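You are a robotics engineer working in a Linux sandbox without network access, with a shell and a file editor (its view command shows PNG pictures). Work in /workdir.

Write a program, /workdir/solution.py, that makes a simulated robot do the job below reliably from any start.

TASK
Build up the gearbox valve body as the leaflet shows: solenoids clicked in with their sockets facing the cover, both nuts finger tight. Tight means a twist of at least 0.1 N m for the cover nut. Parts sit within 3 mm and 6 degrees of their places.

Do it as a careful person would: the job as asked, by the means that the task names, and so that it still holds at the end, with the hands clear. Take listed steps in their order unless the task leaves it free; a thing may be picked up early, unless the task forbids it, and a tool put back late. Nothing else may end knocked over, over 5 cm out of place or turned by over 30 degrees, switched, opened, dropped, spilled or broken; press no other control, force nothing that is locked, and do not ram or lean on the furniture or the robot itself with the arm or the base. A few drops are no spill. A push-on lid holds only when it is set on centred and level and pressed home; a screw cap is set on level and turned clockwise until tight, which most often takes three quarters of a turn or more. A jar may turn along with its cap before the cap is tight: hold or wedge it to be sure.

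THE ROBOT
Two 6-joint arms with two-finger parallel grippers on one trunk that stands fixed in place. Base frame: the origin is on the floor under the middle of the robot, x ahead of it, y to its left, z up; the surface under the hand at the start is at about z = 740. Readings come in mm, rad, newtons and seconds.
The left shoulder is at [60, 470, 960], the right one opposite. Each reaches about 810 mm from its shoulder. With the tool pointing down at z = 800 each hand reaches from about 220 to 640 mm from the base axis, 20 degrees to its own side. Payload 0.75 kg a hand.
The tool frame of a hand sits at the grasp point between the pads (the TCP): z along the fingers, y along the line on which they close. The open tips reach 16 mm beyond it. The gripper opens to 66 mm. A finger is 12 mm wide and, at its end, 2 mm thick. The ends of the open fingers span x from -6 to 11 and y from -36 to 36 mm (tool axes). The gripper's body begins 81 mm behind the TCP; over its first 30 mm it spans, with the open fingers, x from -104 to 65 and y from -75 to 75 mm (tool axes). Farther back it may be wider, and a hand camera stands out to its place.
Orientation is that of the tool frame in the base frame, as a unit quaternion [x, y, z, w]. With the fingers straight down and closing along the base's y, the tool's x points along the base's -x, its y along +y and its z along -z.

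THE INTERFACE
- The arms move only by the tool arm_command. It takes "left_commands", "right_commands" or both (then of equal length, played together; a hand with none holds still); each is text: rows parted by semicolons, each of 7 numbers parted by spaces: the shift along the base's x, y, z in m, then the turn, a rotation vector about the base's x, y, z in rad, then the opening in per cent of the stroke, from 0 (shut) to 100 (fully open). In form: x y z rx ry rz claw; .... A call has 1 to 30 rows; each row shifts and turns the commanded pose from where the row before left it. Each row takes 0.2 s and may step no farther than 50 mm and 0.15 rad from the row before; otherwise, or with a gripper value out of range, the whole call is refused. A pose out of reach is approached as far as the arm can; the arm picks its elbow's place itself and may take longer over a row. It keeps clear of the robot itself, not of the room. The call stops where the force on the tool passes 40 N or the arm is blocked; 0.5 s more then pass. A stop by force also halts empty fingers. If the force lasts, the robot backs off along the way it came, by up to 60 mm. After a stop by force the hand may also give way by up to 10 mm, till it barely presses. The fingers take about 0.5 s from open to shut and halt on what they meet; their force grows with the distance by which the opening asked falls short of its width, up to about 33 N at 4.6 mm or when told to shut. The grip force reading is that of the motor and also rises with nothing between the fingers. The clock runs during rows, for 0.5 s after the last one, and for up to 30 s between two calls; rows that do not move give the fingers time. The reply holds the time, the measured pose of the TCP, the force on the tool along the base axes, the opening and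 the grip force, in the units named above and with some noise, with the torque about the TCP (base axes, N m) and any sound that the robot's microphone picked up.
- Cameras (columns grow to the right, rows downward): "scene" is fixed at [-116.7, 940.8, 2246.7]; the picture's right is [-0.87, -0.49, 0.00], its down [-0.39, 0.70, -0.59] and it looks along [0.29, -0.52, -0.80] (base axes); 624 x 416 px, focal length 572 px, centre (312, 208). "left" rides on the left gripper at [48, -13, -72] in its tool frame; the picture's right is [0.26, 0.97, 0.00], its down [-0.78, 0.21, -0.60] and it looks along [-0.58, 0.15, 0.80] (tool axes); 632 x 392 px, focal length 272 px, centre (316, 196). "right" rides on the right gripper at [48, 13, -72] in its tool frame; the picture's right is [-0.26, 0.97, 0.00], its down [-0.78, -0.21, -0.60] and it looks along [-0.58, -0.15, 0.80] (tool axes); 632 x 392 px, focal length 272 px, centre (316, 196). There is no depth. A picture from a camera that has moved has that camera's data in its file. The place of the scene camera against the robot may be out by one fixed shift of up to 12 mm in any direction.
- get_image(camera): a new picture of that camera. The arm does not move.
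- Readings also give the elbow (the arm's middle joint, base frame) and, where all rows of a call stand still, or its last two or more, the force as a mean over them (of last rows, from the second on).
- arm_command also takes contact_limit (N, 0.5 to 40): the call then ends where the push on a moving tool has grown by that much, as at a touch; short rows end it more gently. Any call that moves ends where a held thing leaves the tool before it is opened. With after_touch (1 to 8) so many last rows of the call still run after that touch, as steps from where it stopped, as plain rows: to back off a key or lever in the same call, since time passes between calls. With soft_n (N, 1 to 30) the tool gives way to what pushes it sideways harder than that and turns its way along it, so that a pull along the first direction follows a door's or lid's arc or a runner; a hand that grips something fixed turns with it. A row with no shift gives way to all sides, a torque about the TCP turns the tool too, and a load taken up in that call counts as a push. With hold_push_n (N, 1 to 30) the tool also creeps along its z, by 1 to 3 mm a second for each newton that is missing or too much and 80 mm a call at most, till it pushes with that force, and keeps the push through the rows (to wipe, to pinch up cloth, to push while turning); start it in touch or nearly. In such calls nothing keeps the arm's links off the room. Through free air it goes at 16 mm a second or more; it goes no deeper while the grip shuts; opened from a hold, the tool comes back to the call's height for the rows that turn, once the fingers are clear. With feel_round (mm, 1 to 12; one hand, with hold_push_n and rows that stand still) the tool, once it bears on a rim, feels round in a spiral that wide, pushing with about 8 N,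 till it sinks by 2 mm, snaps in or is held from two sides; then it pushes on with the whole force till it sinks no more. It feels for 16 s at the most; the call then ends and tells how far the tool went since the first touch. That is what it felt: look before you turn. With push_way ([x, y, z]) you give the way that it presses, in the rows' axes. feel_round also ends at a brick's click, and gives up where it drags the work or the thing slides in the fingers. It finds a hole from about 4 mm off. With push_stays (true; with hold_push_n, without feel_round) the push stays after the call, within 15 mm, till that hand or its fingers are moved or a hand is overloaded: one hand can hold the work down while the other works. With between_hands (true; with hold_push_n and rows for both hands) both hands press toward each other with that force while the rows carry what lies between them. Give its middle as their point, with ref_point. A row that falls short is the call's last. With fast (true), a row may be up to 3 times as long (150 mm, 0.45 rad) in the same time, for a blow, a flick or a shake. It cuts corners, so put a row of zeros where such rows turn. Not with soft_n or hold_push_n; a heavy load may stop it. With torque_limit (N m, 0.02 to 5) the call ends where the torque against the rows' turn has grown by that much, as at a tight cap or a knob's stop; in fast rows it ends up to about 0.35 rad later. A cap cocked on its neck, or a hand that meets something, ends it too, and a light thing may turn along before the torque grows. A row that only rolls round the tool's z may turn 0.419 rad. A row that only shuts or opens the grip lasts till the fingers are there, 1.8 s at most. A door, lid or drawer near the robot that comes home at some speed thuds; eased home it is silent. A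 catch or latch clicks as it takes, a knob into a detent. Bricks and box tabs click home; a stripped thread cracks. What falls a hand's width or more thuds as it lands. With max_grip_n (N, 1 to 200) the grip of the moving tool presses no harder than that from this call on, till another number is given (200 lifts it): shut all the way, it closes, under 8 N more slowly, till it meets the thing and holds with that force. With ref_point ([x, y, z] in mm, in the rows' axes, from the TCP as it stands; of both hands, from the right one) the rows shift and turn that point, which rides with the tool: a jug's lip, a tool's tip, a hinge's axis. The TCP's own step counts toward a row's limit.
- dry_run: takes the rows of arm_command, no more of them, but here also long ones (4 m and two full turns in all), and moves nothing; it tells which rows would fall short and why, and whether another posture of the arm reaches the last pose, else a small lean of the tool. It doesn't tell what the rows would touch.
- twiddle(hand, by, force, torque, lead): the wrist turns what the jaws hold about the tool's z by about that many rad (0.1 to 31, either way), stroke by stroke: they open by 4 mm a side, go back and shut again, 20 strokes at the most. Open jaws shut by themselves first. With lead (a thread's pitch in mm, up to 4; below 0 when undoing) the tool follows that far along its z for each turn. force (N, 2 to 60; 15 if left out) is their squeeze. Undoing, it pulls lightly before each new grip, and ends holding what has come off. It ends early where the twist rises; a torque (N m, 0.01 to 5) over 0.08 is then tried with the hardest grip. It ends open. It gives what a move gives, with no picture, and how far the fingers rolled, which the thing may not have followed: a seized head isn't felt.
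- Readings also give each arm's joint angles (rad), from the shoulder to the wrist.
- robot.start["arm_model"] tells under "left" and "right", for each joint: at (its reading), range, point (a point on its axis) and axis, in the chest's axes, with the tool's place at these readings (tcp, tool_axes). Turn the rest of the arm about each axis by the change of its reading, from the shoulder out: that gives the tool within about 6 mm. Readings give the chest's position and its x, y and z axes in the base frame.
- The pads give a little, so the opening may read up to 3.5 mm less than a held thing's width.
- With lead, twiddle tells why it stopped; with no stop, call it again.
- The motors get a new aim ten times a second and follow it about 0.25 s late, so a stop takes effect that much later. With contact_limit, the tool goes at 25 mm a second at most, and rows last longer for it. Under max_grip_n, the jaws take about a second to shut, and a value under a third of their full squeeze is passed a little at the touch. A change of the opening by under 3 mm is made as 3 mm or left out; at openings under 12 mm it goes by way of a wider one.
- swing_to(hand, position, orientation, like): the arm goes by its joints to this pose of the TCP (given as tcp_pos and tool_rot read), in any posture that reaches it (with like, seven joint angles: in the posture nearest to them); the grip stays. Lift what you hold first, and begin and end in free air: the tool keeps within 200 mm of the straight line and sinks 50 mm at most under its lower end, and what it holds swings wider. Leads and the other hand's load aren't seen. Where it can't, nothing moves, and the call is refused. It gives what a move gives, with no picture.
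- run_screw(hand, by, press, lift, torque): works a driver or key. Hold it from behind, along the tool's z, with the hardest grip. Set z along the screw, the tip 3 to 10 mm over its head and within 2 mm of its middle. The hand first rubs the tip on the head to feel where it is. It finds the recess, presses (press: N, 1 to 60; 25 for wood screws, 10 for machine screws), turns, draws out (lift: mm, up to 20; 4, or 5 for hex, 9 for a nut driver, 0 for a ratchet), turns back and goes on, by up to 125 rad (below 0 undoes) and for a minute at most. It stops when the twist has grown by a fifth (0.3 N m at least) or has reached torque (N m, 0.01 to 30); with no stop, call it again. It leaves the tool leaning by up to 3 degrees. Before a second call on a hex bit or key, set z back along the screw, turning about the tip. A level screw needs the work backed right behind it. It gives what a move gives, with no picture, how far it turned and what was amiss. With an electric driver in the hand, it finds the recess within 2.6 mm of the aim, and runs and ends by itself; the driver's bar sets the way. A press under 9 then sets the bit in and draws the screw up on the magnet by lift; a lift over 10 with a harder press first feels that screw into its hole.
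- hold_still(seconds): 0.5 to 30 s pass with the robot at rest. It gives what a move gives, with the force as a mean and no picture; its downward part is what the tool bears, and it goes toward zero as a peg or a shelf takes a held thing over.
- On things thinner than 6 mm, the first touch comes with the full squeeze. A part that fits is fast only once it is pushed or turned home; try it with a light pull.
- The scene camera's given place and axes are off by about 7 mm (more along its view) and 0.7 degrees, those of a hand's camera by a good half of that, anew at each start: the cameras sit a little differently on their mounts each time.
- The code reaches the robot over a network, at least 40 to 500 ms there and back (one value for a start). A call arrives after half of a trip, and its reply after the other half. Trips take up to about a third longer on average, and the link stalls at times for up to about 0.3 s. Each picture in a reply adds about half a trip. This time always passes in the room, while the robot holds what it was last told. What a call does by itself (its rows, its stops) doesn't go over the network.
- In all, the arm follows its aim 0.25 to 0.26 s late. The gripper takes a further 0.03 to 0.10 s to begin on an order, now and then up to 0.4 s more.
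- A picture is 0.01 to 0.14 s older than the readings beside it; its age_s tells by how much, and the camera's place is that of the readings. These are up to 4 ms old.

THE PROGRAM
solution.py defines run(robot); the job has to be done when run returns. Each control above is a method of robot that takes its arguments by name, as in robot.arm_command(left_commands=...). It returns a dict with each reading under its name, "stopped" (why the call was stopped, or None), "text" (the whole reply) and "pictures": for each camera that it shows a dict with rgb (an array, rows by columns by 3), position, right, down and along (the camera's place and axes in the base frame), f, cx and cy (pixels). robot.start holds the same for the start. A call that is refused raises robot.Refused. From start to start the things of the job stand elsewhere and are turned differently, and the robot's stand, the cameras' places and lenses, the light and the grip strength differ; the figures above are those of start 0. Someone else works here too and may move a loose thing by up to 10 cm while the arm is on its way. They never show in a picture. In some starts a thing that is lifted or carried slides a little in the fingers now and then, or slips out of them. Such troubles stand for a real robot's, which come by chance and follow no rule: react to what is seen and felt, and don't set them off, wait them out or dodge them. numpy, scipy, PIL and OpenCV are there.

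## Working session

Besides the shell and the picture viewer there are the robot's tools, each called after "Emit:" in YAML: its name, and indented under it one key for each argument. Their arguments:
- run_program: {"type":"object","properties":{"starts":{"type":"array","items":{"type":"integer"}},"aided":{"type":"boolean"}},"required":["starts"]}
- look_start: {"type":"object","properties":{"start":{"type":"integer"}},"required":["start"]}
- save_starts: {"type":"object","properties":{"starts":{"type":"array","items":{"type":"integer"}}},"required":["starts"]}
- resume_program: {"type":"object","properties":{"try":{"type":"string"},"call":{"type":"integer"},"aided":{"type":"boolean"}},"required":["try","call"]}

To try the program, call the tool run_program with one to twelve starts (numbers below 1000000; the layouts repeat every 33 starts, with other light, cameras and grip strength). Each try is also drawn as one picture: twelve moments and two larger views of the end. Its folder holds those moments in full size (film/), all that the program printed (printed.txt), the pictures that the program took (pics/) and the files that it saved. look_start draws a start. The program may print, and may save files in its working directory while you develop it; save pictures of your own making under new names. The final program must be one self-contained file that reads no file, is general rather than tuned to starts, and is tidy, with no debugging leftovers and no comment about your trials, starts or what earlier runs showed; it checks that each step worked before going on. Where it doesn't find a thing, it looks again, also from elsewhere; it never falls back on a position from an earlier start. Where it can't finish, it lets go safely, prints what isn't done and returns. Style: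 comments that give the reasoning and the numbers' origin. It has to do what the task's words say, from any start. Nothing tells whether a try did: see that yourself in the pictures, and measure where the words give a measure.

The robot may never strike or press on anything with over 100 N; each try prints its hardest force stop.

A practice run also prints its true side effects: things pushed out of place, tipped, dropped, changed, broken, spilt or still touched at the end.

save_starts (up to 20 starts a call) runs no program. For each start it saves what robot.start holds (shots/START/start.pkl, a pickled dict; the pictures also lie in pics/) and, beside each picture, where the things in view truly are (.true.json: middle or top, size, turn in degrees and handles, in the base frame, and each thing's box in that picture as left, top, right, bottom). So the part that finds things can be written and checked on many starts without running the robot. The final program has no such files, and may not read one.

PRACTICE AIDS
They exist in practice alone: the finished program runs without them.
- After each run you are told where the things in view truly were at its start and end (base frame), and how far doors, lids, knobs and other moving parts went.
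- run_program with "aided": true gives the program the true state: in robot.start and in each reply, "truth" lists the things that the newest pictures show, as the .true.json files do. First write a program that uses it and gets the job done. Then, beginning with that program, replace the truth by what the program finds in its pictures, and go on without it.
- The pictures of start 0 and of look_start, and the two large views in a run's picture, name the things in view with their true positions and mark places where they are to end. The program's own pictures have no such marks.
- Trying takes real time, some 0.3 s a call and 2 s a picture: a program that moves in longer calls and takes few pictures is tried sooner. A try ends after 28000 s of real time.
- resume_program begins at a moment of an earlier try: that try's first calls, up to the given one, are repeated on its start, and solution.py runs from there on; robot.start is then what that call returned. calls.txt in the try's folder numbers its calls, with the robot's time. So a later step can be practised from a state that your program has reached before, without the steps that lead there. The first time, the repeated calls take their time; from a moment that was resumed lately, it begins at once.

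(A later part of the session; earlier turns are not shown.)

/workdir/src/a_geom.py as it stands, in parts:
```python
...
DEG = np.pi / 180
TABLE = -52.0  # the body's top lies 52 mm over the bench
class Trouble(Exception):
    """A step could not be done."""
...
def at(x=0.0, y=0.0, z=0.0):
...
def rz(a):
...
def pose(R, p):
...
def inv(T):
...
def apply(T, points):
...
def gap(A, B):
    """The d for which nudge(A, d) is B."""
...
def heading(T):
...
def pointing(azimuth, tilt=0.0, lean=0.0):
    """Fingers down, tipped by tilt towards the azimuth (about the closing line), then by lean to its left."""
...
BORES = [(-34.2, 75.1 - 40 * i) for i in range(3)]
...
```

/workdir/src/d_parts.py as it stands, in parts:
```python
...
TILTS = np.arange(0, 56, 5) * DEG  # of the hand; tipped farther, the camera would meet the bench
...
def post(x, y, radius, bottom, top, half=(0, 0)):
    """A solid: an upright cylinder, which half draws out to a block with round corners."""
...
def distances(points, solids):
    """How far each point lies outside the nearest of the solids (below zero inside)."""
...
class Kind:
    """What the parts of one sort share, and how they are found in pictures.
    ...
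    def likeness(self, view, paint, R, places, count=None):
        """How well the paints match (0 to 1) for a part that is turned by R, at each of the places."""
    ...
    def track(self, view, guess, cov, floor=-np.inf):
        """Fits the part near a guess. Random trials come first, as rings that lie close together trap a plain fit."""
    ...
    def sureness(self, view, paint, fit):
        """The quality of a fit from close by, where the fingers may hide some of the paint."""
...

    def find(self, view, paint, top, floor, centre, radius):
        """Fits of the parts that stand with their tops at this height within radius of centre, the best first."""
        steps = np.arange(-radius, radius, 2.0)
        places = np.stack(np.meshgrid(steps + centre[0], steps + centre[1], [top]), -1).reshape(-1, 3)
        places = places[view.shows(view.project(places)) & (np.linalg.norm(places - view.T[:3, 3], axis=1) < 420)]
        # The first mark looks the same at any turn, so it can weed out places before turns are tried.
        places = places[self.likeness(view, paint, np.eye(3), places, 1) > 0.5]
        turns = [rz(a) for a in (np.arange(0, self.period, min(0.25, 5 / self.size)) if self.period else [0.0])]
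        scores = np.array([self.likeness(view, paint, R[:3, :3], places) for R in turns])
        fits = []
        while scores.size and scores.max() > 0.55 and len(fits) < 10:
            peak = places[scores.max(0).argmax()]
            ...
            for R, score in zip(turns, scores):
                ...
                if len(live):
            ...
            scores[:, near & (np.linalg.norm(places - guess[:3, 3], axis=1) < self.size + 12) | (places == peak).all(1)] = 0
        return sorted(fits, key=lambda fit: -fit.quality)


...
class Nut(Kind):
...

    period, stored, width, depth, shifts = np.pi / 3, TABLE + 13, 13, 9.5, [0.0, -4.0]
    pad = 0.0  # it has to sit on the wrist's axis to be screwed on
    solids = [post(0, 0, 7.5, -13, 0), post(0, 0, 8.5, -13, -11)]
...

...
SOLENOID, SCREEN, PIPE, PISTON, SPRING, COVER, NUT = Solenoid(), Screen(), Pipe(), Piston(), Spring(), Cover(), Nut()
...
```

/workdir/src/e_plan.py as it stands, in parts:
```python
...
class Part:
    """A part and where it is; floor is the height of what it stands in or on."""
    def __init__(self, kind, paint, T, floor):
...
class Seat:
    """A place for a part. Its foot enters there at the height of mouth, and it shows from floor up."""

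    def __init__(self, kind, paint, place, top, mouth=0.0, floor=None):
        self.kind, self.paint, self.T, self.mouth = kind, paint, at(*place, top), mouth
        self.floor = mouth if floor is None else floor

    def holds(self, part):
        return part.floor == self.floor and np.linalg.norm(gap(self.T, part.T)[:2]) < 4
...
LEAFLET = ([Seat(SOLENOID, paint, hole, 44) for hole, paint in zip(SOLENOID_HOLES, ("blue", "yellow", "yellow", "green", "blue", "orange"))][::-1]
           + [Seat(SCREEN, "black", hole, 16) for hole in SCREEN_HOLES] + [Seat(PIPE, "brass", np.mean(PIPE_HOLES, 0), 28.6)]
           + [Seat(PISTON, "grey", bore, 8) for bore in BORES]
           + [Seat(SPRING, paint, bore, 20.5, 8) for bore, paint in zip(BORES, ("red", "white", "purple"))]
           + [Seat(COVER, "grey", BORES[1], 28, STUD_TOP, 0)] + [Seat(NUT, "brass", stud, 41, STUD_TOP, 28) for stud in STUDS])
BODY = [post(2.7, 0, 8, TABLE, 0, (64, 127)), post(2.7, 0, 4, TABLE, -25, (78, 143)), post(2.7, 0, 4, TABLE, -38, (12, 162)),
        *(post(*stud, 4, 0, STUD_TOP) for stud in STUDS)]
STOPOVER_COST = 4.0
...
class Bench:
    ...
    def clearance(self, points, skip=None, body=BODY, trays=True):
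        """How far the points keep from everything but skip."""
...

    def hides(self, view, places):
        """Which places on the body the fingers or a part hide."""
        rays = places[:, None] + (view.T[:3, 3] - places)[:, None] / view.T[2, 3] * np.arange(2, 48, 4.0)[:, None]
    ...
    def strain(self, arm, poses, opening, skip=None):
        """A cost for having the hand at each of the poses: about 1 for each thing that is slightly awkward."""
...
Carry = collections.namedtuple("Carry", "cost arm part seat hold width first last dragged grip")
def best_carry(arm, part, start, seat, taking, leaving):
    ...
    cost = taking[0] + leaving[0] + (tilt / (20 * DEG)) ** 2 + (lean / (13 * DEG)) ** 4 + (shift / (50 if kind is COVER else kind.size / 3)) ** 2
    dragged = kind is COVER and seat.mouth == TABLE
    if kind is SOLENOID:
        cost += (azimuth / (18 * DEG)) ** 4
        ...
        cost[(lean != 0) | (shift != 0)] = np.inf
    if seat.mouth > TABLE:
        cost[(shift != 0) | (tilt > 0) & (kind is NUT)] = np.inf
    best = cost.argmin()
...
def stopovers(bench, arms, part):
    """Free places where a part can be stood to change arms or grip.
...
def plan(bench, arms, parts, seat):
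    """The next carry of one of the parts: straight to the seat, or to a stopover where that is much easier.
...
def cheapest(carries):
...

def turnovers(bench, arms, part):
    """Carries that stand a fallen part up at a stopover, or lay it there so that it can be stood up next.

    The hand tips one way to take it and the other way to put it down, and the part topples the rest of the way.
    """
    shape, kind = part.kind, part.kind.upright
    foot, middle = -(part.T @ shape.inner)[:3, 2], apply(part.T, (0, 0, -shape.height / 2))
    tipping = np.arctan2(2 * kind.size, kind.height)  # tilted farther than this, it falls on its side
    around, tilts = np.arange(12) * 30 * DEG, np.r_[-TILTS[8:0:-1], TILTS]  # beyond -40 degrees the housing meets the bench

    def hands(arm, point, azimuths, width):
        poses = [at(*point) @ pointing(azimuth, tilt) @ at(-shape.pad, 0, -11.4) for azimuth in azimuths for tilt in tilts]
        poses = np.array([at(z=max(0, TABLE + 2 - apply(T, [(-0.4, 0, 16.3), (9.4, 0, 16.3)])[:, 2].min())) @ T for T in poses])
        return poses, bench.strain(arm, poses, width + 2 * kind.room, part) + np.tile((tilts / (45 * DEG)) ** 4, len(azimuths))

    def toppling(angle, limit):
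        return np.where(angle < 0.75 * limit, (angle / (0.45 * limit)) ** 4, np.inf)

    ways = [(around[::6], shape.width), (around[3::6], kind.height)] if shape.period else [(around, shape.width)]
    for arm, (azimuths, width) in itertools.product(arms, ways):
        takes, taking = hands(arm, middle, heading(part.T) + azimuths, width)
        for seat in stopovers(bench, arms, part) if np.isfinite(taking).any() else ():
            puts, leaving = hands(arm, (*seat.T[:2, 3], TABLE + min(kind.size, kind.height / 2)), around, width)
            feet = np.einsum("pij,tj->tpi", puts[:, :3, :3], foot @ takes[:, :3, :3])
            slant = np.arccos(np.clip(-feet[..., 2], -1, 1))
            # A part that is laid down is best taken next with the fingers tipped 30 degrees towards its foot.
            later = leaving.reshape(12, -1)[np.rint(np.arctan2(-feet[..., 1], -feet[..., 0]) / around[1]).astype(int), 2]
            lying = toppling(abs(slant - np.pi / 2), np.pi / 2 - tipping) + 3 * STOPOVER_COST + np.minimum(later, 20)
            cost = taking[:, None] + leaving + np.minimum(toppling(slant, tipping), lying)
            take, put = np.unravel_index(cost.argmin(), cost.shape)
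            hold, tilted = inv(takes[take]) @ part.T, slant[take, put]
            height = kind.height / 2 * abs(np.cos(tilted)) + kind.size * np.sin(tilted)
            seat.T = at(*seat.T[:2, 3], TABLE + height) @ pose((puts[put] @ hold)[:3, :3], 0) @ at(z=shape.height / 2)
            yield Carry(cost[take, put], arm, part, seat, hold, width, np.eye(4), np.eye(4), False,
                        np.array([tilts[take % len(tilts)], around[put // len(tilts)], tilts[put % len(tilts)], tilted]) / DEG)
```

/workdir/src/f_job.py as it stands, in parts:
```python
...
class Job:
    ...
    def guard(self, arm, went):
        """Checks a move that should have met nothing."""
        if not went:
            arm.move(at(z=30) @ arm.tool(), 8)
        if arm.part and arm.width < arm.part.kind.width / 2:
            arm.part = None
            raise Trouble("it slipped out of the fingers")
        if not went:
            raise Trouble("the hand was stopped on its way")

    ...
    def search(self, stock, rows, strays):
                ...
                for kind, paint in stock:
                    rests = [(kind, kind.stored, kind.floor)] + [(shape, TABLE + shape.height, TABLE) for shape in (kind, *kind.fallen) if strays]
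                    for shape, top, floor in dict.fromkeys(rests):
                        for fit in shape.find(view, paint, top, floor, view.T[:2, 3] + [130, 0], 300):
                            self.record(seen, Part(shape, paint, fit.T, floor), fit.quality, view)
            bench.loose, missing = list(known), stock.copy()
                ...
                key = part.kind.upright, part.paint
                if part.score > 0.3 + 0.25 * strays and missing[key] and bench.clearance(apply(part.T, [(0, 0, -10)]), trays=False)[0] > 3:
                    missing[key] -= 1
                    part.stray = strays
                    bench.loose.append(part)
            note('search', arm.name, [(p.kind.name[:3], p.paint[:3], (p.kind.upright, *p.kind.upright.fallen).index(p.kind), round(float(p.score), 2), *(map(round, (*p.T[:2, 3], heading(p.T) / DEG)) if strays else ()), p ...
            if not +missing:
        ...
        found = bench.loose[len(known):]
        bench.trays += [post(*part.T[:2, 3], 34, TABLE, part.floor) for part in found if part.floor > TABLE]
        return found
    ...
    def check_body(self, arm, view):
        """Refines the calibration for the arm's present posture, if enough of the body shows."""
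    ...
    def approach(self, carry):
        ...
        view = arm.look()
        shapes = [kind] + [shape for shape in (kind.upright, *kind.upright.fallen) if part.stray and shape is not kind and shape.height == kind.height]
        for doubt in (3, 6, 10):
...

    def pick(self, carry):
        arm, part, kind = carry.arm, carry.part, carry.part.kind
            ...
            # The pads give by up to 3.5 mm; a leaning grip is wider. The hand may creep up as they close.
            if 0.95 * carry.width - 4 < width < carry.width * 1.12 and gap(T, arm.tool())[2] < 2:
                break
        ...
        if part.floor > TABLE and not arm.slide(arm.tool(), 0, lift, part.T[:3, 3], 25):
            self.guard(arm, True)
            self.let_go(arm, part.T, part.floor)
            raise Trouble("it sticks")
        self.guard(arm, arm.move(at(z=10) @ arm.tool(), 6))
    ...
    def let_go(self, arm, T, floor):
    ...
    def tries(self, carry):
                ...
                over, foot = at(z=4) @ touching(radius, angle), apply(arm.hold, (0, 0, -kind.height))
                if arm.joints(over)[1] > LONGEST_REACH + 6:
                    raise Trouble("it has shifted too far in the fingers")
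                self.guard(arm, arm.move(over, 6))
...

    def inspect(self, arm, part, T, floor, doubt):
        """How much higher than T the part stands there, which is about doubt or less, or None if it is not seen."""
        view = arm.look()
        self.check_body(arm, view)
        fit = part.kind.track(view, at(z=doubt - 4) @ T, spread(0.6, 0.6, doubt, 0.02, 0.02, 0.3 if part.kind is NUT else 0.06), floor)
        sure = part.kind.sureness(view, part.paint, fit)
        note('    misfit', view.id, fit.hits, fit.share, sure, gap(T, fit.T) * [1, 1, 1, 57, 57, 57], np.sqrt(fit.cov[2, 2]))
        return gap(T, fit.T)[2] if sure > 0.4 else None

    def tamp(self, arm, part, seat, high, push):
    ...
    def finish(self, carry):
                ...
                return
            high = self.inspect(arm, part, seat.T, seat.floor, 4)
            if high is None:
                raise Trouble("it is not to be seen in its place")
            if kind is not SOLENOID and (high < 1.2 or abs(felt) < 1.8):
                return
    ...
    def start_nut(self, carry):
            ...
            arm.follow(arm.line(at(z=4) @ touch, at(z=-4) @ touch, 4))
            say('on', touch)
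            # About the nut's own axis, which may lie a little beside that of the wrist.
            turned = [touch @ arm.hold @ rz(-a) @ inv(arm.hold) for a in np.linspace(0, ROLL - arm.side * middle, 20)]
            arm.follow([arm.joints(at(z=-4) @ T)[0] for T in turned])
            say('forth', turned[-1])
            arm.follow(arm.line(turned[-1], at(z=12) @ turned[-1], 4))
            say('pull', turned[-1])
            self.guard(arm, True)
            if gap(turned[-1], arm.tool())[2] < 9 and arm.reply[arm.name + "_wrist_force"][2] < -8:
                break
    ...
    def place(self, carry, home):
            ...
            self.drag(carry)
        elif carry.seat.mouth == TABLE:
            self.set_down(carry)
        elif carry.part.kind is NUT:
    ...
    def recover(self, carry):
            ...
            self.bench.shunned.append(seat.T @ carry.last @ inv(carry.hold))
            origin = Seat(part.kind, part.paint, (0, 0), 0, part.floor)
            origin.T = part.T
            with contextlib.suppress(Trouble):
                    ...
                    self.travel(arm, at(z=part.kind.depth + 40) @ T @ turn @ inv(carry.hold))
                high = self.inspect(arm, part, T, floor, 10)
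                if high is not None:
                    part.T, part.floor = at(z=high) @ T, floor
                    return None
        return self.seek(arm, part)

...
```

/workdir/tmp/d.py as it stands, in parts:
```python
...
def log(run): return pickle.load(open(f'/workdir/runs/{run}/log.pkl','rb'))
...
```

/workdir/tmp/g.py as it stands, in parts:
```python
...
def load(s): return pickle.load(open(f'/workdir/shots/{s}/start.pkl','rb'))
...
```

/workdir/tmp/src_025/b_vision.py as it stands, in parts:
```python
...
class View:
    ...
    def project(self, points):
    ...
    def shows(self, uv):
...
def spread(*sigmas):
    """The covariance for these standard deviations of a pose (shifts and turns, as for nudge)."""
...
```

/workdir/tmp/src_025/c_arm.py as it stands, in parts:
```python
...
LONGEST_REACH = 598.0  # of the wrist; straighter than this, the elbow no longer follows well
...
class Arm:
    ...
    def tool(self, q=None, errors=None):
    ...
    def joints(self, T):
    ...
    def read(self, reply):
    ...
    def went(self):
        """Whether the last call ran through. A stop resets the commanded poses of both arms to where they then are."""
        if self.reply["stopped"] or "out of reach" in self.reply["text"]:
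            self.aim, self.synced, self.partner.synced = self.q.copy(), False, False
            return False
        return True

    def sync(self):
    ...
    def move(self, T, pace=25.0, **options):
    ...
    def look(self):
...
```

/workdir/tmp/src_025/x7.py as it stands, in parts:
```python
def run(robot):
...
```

View /workdir/tmp/o.png

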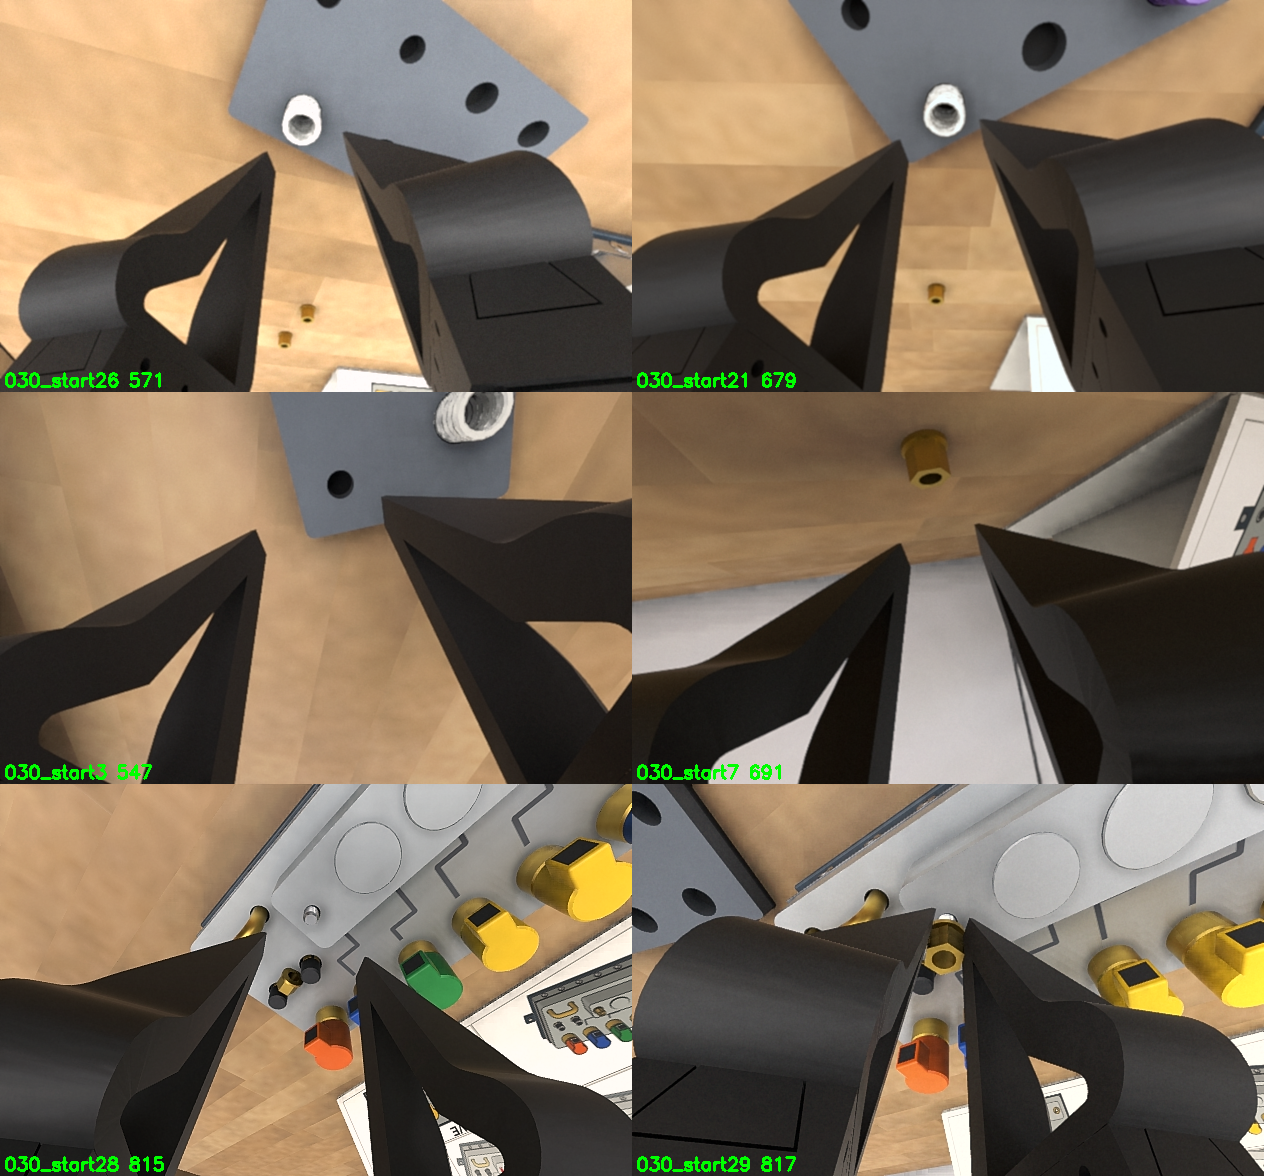

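```bash
cd /workdir; cp -r src tmp/src_030; cd src; python3 - <<'E'
def sub(p, *pairs):
    s=open(p).read()
    for a,b in pairs:
        assert s.count(a)==1,(p,a,s.count(a))
        s=s.replace(a,b)
    open(p,'w').write(s)
sub('c_arm.py',('''        if self.reply["stopped"] or "out of reach" in self.reply["text"]:
            self.aim, self.synced, self.partner.synced = self.q.copy(), False, False
            return False
        return True
''','''        stopped = self.reply["stopped"] or "out of reach" in self.reply["text"]
        if stopped:
            self.aim, self.synced, self.partner.synced = self.q.copy(), False, False
        if self.part and self.width < self.part.kind.width / 2:
            self.part, self.synced = None, False
            raise Trouble("it slipped out of the fingers")
        return not stopped
'''))
sub('d_parts.py',('''    def find(self, view, paint, top, floor, centre, radius):
        """Fits of the parts that stand with their tops at this height within radius of centre, the best first."""
        steps = np.arange(-radius, radius, 2.0)
        places = np.stack(np.meshgrid(steps + centre[0], steps + centre[1], [top]), -1).reshape(-1, 3)
        places = places[view.shows(view.project(places)) & (np.linalg.norm(places - view.T[:3, 3], axis=1) < 420)]
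        # The first mark looks the same at any turn, so it can weed out places before turns are tried.
        places = places[self.likeness(view, paint, np.eye(3), places, 1) > 0.5]
''','''    def find(self, view, paint, top, floor, supports=None):
        """Fits of the parts that have their tops at this height, and that rest on one of the supports if these are given."""
        places = np.stack(np.meshgrid(*(np.arange(-300, 300, 2.0) + c for c in view.T[:2, 3] + [130, 0]), [top]), -1).reshape(-1, 3)
        places = places[view.shows(view.project(places)) & (np.linalg.norm(places - view.T[:3, 3], axis=1) < 420)]
        # The first mark looks the same at any turn, so it can weed out places before turns are tried.
        places = places[self.likeness(view, paint, np.eye(3), places, 1) > 0.5]
        if supports:
            places = places[distances(places + [0, 0, floor - top - 1], supports) < 0]
'''),('''        return sorted(fits, key=lambda fit: -fit.quality)
''','''        return fits
'''),('''    period, stored, width, depth, shifts = np.pi / 3, TABLE + 13, 13, 9.5, [0.0, -4.0]
''','''    period, stored, width, depth = np.pi / 3, TABLE + 13, 13, 9.5
'''))
sub('e_plan.py',('''    def hides(self, view, places):
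''','''    def rests(self, kind, stray):
        """The ways that a part may rest, as the arguments for Kind.find: where it is stored, or else anywhere."""
        surfaces = BODY[:1] + self.trays + [post(*BORES[1], 4, 0, 28, (18, 86)) for part in self.fitted if part.kind is COVER]
        yield kind, kind.stored, kind.floor, None
        for shape, floor in itertools.product((kind, *kind.fallen) if stray else (), {TABLE, *(solid[6] for solid in surfaces)}):
            if (shape, floor + shape.height) != (kind, kind.stored):
                yield shape, floor + shape.height, floor, [solid for solid in surfaces if solid[6] == floor]

    def hides(self, view, places):
'''),('''    def __init__(self, kind, paint, place, top, mouth=0.0, floor=None):
        self.kind, self.paint, self.T, self.mouth = kind, paint, at(*place, top), mouth
        self.floor = mouth if floor is None else floor
''','''    def __init__(self, kind, paint, place, top, mouth=0.0, floor=None):
        self.kind, self.paint, self.T, self.mouth = kind, paint, at(*place, top), mouth
        self.floor = mouth if floor is None else floor
        self.flat = top - kind.height > mouth - 3  # there is no hole
'''),
("    dragged = kind is COVER and seat.mouth == TABLE\n","    dragged = kind is COVER and seat.flat\n"),
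("    if seat.mouth > TABLE:\n","    if not seat.flat:\n"))
s=open('e_plan.py').read()
s=s[:s.index('def turnovers')]+'''def turnovers(bench, arms, part):
    """Carries that stand a fallen part up at a stopover, or lay it there so that it can be stood up next.

    The hand tips one way to take it and the other way to put it down, and the part topples the rest of the way.
    """
    shape, kind = part.kind, part.kind.upright
    foot, middle = -(part.T @ shape.inner)[:3, 2], apply(part.T, (0, 0, -shape.height / 2))
    tipping = np.arctan2(2 * kind.size, kind.height)  # tilted farther than this, it falls on its side
    around, tilts = np.arange(12) * 30 * DEG, np.r_[-TILTS[8:0:-1], TILTS]  # beyond -40 degrees the housing meets the bench

    def hands(arm, point, floor, azimuths, width, short=0.0):
        poses = [at(*point) @ rz(azimuth) @ at(-short) @ pointing(0, tilt) @ at(-shape.pad, 0, -11.4) for azimuth in azimuths for tilt in tilts]
        poses = np.array([at(z=max(0, floor + 2 - apply(T, [(-0.4, 0, 16.3), (9.4, 0, 16.3)])[:, 2].min())) @ T for T in poses])
        return poses, bench.strain(arm, poses, width + 2 * kind.room, part) + np.tile((tilts / (45 * DEG)) ** 4, len(azimuths))

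    def toppling(angle, limit):
        return np.where(angle < 0.75 * limit, (angle / (0.45 * limit)) ** 4, np.inf)

    # Across its axis or along it; failing that askew, and if need be short of its middle. It then swings as the pads close.
    ways = [(around[::6], shape.width, 0.0, True), (around[3::6], kind.height, 0.0, True)] if shape.period else [(around, shape.width, 0.0, True)]
    ways += [(around, np.hypot(2 * kind.size, kind.height), short, False) for short in (0.0, 0.4 * kind.size)]
    for arm, (azimuths, width, short, square) in itertools.product(arms, ways):
        takes, taking = hands(arm, middle, part.floor, heading(part.T) + azimuths, width, short)
        for seat in stopovers(bench, arms, part) if np.isfinite(taking).any() else ():
            puts, leaving = hands(arm, (*seat.T[:2, 3], TABLE + min(kind.size, kind.height / 2)), TABLE, around, width)
            feet = np.einsum("pij,tj->tpi", puts[:, :3, :3], foot @ takes[:, :3, :3])
            slant = np.arccos(np.clip(-feet[..., 2], -1, 1))
            if square:
                # A part that is laid down is best taken next with the fingers tipped 30 degrees towards its foot.
                later = leaving.reshape(12, -1)[np.rint(np.arctan2(-feet[..., 1], -feet[..., 0]) / around[1]).astype(int), 2]
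                lying = toppling(abs(slant - np.pi / 2), np.pi / 2 - tipping) + 3 * STOPOVER_COST + np.minimum(later, 20)
                ending = np.minimum(toppling(slant, tipping), lying)
            else:
                ending = np.where(abs(takes[:, None, 2, 0] - puts[:, 2, 0]) < 0.01, 6 * STOPOVER_COST + short, np.inf)
            cost = taking[:, None] + leaving + ending
            take, put = np.unravel_index(cost.argmin(), cost.shape)
            hold, tilted = inv(takes[take]) @ part.T, slant[take, put]
            height = kind.height / 2 * abs(np.cos(tilted)) + kind.size * np.sin(tilted)
            seat.T = at(*seat.T[:2, 3], TABLE + height) @ pose((puts[put] @ hold)[:3, :3], 0) @ at(z=shape.height / 2)
            yield Carry(cost[take, put], arm, part, seat, hold, width, np.eye(4), np.eye(4), False,
                        np.array([tilts[take % len(tilts)], around[put // len(tilts)], tilts[put % len(tilts)], tilted, short * DEG, square * DEG]) / DEG)
'''
open('e_plan.py','w').write(s)
s=open('f_job.py').read()
a=s.index('        shapes = [kind] + ['); b=s.index('    def pick(self')
s=s[:a]+'''        # From afar, a part on its head looks much like an upright one.
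        shapes = [kind] + [shape for shape in (kind.upright, *kind.upright.fallen) if part.stray and shape is not kind and shape.height == kind.height]
        best = (0.42, None, None)
        for doubt, shape in itertools.product((3, 6, 10), shapes):
            fit = shape.track(view, part.T, spread(doubt, doubt, 1.5, 0.004, 0.004, 0.2 if kind is NUT or kind is not kind.upright else 0.05), part.floor)
            sure = shape.sureness(view, part.paint, fit) * (fit.hits >= 20) - 0.08 * (shape is not kind) - 0.01 * (doubt - 3)
            note('  pick', view.id, fit.hits, fit.share, sure, gap(part.T, fit.T) * [1, 1, 1, 57, 57, 57])
            if sure > best[0]:
                best = sure, shape, fit.T
            if best[0] > 0.7 and shape is shapes[-1]:
                break
        if not best[1]:
            self.bench.doubted.append(copy.copy(part))
            raise Trouble("it is no longer where it was")
        part.kind, part.T = best[1], at(*best[2][:3, 3]) @ rz(heading(best[2] if kind.period else part.T))
        return part.kind is kind

'''+s[b:]
open('f_job.py','w').write(s)
sub('f_job.py',('''            arm.move(at(z=30) @ arm.tool(), 8)
        if arm.part and arm.width < arm.part.kind.width / 2:
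            arm.part = None
            raise Trouble("it slipped out of the fingers")
        if not went:
            raise''','''            arm.move(at(z=30) @ arm.tool(), 8)
            raise'''),
('''                    rests = [(kind, kind.stored, kind.floor)] + [(shape, TABLE + shape.height, TABLE) for shape in (kind, *kind.fallen) if strays]
                    for shape, top, floor in dict.fromkeys(rests):
                        for fit in shape.find(view, paint, top, floor, view.T[:2, 3] + [130, 0], 300):
''','''                    for shape, top, floor, supports in bench.rests(kind, strays):
                        for fit in shape.find(view, paint, top, floor, supports):
'''),
('''                if part.score > 0.3 + 0.25 * strays and missing[key] and bench.clearance(apply(part.T, [(0, 0, -10)]), trays=False)[0] > 3:
''','''                free = bench.clearance(apply(part.T, [(0, 0, -min(10, part.kind.height / 2))]), trays=False)[0] > 3
                if part.score > 0.3 + 0.25 * strays and missing[key] and free:
'''),
("*(map(round, (*p.T[:2, 3], heading(p.T) / DEG)) if strays else ()), p in bench.loose) for p in seen if p.score > .2]","*(map(round, (*p.T[:2, 3], p.floor, heading(p.T) / DEG)) if strays else ()), p in bench.loose) for p in sorted(seen, key=lambda p: -p.score)[:5 if strays else 20] if p.score > .2]"),
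('''for part in found if part.floor > TABLE]''','''for part in found if part.floor > TABLE and not strays]'''),
('''            if 0.95 * carry.width - 4 < width <''','''            if 0.95 * min(carry.width, kind.upright.width, kind.upright.height) - 4 < width <'''),
('''            self.guard(arm, True)
            self.let_go(arm, part.T, part.floor)
''','''            self.let_go(arm, part.T, part.floor)
'''),
('''                if arm.joints(over)[1] > LONGEST_REACH + 6:
''','''                # A nut that is 3 degrees askew would swing the wrist round a circle 20 mm across.
                if arm.joints(over)[1] > LONGEST_REACH + 6 or kind is NUT and arm.hold[2, 2] > -np.cos(3 * DEG):
'''),
('''            say('on', touch)
''','''            say('on', touch)
            if gap(touch, arm.tool())[2] > 1.8:  # it stands on the stud's end
                continue
'''),
('''            say('pull', turned[-1])
            self.guard(arm, True)
''','''            say('pull', turned[-1])
'''),
('''        elif carry.seat.mouth == TABLE:
''','''        elif carry.seat.flat:
'''),
('''    def inspect(self, arm, part, T, floor, doubt):
        """How much higher than T the part stands there, which is about doubt or less, or None if it is not seen."""
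        view = arm.look()
        self.check_body(arm, view)
        fit = part.kind.track(view, at(z=doubt - 4) @ T, spread(0.6, 0.6, doubt, 0.02, 0.02, 0.3 if part.kind is NUT else 0.06), floor)
        sure = part.kind.sureness(view, part.paint, fit)
        note('    misfit', view.id, fit.hits, fit.share, sure, gap(T, fit.T) * [1, 1, 1, 57, 57, 57], np.sqrt(fit.cov[2, 2]))
        return gap(T, fit.T)[2] if sure > 0.4 else None
''','''    def inspect(self, arm, part, T, floor, dropped=False):
        """The pose of a part that should be at T, or None if it is not seen there. A dropped one may be well off."""
        view, turn = arm.look(), 0.3 if part.kind is NUT else 0.06
        self.check_body(arm, view)
        doubts = [(0, spread(0.6, 0.6, 4, 0.02, 0.02, turn))]
        if dropped:
            doubts += [(high, spread(aside, aside, 8, 0.05, 0.05, 4 * turn)) for high, aside in ((8, 0.8), (floor + part.kind.height - T[2, 3], 4))]
        fits = [part.kind.track(view, at(z=high) @ T, cov, floor) for high, cov in doubts]
        sure = [part.kind.sureness(view, part.paint, fit) for fit in fits]
        fit = fits[np.argmax(sure)]
        note('    misfit', view.id, fit.hits, fit.share, np.array(sure), gap(T, fit.T) * [1, 1, 1, 57, 57, 57], np.sqrt(fit.cov[2, 2]))
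        return at(*fit.T[:3, 3]) @ rz(heading(fit.T if part.kind.period else T)) if max(sure) > 0.4 + 0.1 * dropped else None
'''),
('''            high = self.inspect(arm, part, seat.T, seat.floor, 4)
            if high is None:
                raise Trouble("it is not to be seen in its place")
''','''            T = self.inspect(arm, part, seat.T, seat.floor)
            if T is None:
                raise Trouble("it is not to be seen in its place")
            high = gap(seat.T, T)[2]
'''),
('''        high = self.inspect(arm, part, seat.T, seat.floor, 4)
        if not tight or high is None or high > 2.5:
''','''        T = self.inspect(arm, part, seat.T, seat.floor)
        if not tight or T is None or gap(seat.T, T)[2] > 2.5:
'''),
('''            origin = Seat(part.kind, part.paint, (0, 0), 0, part.floor)
''','''            origin = Seat(part.kind, part.paint, (0, 0), part.T[2, 3], part.floor)
'''),
('''                high = self.inspect(arm, part, T, floor, 10)
                if high is not None:
                    part.T, part.floor = at(z=high) @ T, floor
                    return None
''','''                T = self.inspect(arm, part, T, floor, True)
                if T is not None:
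                    part.T, part.floor = T, floor
                    return None
'''))
E
cat > ../tmp/off.py <<'E'
from d import *
class R: pass
def job_at(run, done=0):
    """Job with the state after prepare"""
    L=log(run); b=[e for e in L if e[0]=='bench'][0]
    s=int(run.split('start')[1])
    r=R(); r.start=pickle.load(open('/workdir/shots/0/start.pkl','rb')); r.n=0
    job=Job(r)
    for a,e in zip(job.arms,b[3]): a.errors=e
    K={k.name:k for k in (SOLENOID,SCREEN,PIPE,PISTON,SPRING,COVER,NUT)}
    job.bench.loose=[Part(K[k],p,T,f) for k,p,T,f in b[1]]; job.bench.trays=b[2]
    for seat in LEAFLET[:done]:
        ps=[p for p in job.bench.loose if (p.kind,p.paint)==(seat.kind,seat.paint)]
        p=min(ps,key=lambda p:p.T[0,3]); job.bench.loose.remove(p); p.T=seat.T; p.floor=seat.floor; job.bench.fitted.append(p)
    return job,L
def note(*a): print(*[np.round(x,2) if isinstance(x,(float,np.ndarray)) else x for x in a])
import d; d.note=note
def show(c): print(c.arm.name,round(c.cost,1),c.seat.T[:2,3],c.grip,heading(c.first)/DEG,c.arm.joints(c.part.T@c.first@inv(c.hold)))
E
cat > ../tmp/k5.py <<'E'
from off import *
job,L=job_at('030_start7',17)
print([p.T[:3,3] for p in job.bench.loose])
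show(plan(job.bench,job.arms,job.bench.loose,LEAFLET[17]))
C={e[1]:e for e in L if e[0]=='call'}
for n in range(690,703): r=C[n][4]; print(n,C[n][2],np.array(r['right_joint angles']).round(3).tolist(),r['right_tcp_pos'],r['right_opening'])
job,L=job_at('030_start3',11)
p=[p for p in job.bench.loose if p.kind is PISTON][0]; p.kind=PISTON.fallen[1]; p.T=at(182,-133,TABLE+30)@rz(-102*DEG)
t=time.time(); show(cheapest(turnovers(job.bench,job.arms,p))); print(time.time()-t)
E
cd ../tmp; OMP_NUM_THREADS=1 python3 k5.py
```

```text
[array([ 271.23, -275.59,  -39.08])]
right 33.7 [-165.  -80.] [ 0. 55.  0.  0.] -15.00000000000005 (array([ 0.17,  1.2 ,  0.84,  1.02,  0.36, -1.2 ]), np.float64(575.1144590935544))
690 arm_command [0.176, 1.141, 0.0, 0.81, 0.621, 0.469, -0.801] [754.4, -293.4, 785.7] 25.0Traceback (most recent call last):
  File "/workdir/tmp/k5.py", line 6, in <module>
    for n in range(690,703): r=C[n][4]; print(n,C[n][2],np.array(r['right_joint angles']).round(3).tolist(),r['right_tcp_pos'],r['right_opening'])
                                                                 ~^^^^^^^^^^^^^^^^^^^^^^
KeyError: 'right_joint angles'
```

```bash
cd /workdir/tmp; sed -i "s/for n in range(690,703): r=C\[n\]\[4\];/for n in [n for n in range(690,703) if 'right_opening' in C[n][4]]: r=C[n][4];/" k5.py; OMP_NUM_THREADS=1 python3 k5.py
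```

```text
[array([ 271.23, -275.59,  -39.08])]
right 33.7 [-165.  -80.] [ 0. 55.  0.  0.] -15.00000000000005 (array([ 0.17,  1.2 ,  0.84,  1.02,  0.36, -1.2 ]), np.float64(575.1144590935544))
690 arm_command [0.176, 1.141, 0.0, 0.81, 0.621, 0.469, -0.801] [754.4, -293.4, 785.7] 25.0
692 arm_command [0.161, 1.204, 0.0, 0.745, 0.707, 0.508, -0.927] [755.8, -293.3, 767.6] 25.0
693 arm_command [0.161, 1.225, 0.0, 0.737, 0.738, 0.496, -0.962] [756.1, -292.5, 759.6] 25.0
694 arm_command [0.161, 1.225, 0.0, 0.737, 0.738, 0.496, -0.962] [756.1, -292.5, 759.6] 25.0
695 arm_command [0.159, 1.229, 0.0, 0.737, 0.749, 0.497, -0.97] [755.5, -292.5, 757.0] 0.0
696 arm_command [0.159, 1.229, 0.0, 0.742, 0.749, 0.49, -0.972] [755.5, -293.3, 755.9] 25.0
697 arm_command [0.159, 1.23, 0.0, 0.733, 0.738, 0.499, -0.953] [755.8, -293.2, 756.6] 25.0
698 arm_command [0.159, 1.23, 0.0, 0.728, 0.724, 0.504, -0.948] [755.9, -293.4, 757.8] 25.0
699 arm_command [0.159, 1.232, 0.0, 0.726, 0.735, 0.506, -0.953] [756.0, -292.4, 758.2] 25.0
700 arm_command [0.159, 1.229, 0.0, 0.74, 0.735, 0.503, -0.955] [753.5, -293.1, 754.9] 25.0
701 arm_command [0.161, 1.229, 0.0, 0.744, 0.724, 0.503, -0.949] [752.5, -292.5, 753.4] 0.0
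702 arm_command [0.162, 1.227, 0.0, 0.747, 0.738, 0.501, -0.96] [751.9, -292.0, 752.8] 25.0Traceback (most recent call last):
  File "/workdir/tmp/k5.py", line 9, in <module>
    t=time.time(); show(cheapest(turnovers(job.bench,job.arms,p))); print(time.time()-t)
                   ~~~~^^^^^^^^^^^^^^^^^^^^^^^^^^^^^^^^^^^^^^^^^^^
  File "/workdir/tmp/off.py", line 18, in show
    def show(c): print(c.arm.name,round(c.cost,1),c.seat.T[:2,3],c.grip,heading(c.first)/DEG,c.arm.joints(c.part.T@c.first@inv(c.hold)))
                       ^^^^^
AttributeError: 'NoneType' object has no attribute 'arm'
```

```bash
cd /workdir; ls; wc -l src/*; cat tmp/build.sh; cat src/a_geom.py
```

```text
pics
runs
shots
solution.py
src
start0
tmp
    88 src/a_geom.py
   189 src/b_vision.py
   302 src/c_arm.py
   332 src/d_parts.py
   237 src/e_plan.py
   529 src/f_job.py
    41 src/x1.py
    44 src/x2.py
    58 src/x3.py
    53 src/x4.py
    20 src/x5.py
    12 src/x6.py
     7 src/x7.py
    21 src/x8.py
     6 src/x9.py
    36 src/xa.py
    35 src/xb.py
    54 src/xc.py
    18 src/xd.py
     9 src/xq.py
     5 src/xr.py
    35 src/z_dev.py
  2131 total
#!/bin/bash
cd /workdir/src; cat [a-h]_*.py $1 z_dev.py > ../solution.py; python3 -m py_compile ../solution.py; rm -rf ../__pycache__
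import collections
import contextlib
import copy
import functools
import itertools

import cv2
import numpy as np
from scipy.optimize import least_squares
from scipy.spatial.transform import Rotation

DEG = np.pi / 180
TABLE = -52.0  # the body's top lies 52 mm over the bench


class Trouble(Exception):
    """A step could not be done."""


# ---------------------------------------------------------------- poses (4 x 4 matrices)

def at(x=0.0, y=0.0, z=0.0):
    return np.array([[1, 0, 0, x], [0, 1, 0, y], [0, 0, 1, z], [0, 0, 0, 1.0]])


def rx(a):
    c, s = np.cos(a), np.sin(a)
    return np.array([[1, 0, 0, 0], [0, c, -s, 0], [0, s, c, 0], [0, 0, 0, 1.0]])


def ry(a):
    c, s = np.cos(a), np.sin(a)
    return np.array([[c, 0, s, 0], [0, 1, 0, 0], [-s, 0, c, 0], [0, 0, 0, 1.0]])


def rz(a):
    c, s = np.cos(a), np.sin(a)
    return np.array([[c, -s, 0, 0], [s, c, 0, 0], [0, 0, 1, 0], [0, 0, 0, 1.0]])


def pose(R, p):
    T = np.eye(4)
    T[:3, :3], T[:3, 3] = R, p
    return T


def inv(T):
    return pose(T[:3, :3].T, -T[:3, :3].T @ T[:3, 3])


def apply(T, points):
    return np.asarray(points, float) @ T[:3, :3].T + T[:3, 3]


def nudge(T, d):
    """T shifted by d[:3] and turned about its own origin by the rotation vector d[3:]."""
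    return pose(cv2.Rodrigues(np.array(d[3:], float))[0] @ T[:3, :3], T[:3, 3] + d[:3])


def gap(A, B):
    """The d for which nudge(A, d) is B."""
    return np.r_[B[:3, 3] - A[:3, 3], Rotation.from_matrix(B[:3, :3] @ A[:3, :3].T).as_rotvec()]


def heading(T):
    return np.arctan2(T[1, 0], T[0, 0])


def unit(v):
    return v / (np.linalg.norm(v, axis=-1, keepdims=True) + 1e-12)


def pointing(azimuth, tilt=0.0, lean=0.0):
    """Fingers down, tipped by tilt towards the azimuth (about the closing line), then by lean to its left."""
    return rz(azimuth) @ ry(np.pi - tilt) @ rx(-lean)


# ---------------------------------------------------------------- the valve body
# Measured by bundle adjustment on hand camera pictures. Rows are x, y; the radii are those of the chamfers' rims.

SOLENOID_HOLES = [(49.9, 105.0 - 42 * i) for i in range(6)]
BORES = [(-34.2, 75.1 - 40 * i) for i in range(3)]
SCREEN_HOLES = [(0.8, -80.0), (0.8, -115.0)]
PIPE_HOLES = [(-49.2, -76.0), (-49.2, -120.0)]
STUDS, STUD_TOP = [(-34.2, 113.1), (-34.2, -42.9)], 36.5
HOLES = np.array([(*c, r) for cs, r in ((SOLENOID_HOLES, 8.95), (BORES, 16.05), (SCREEN_HOLES, 8.05), (PIPE_HOLES, 6.12))
                  for c in cs])
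BODY_X, BODY_Y = (-69.3, 74.8), 135.15
```

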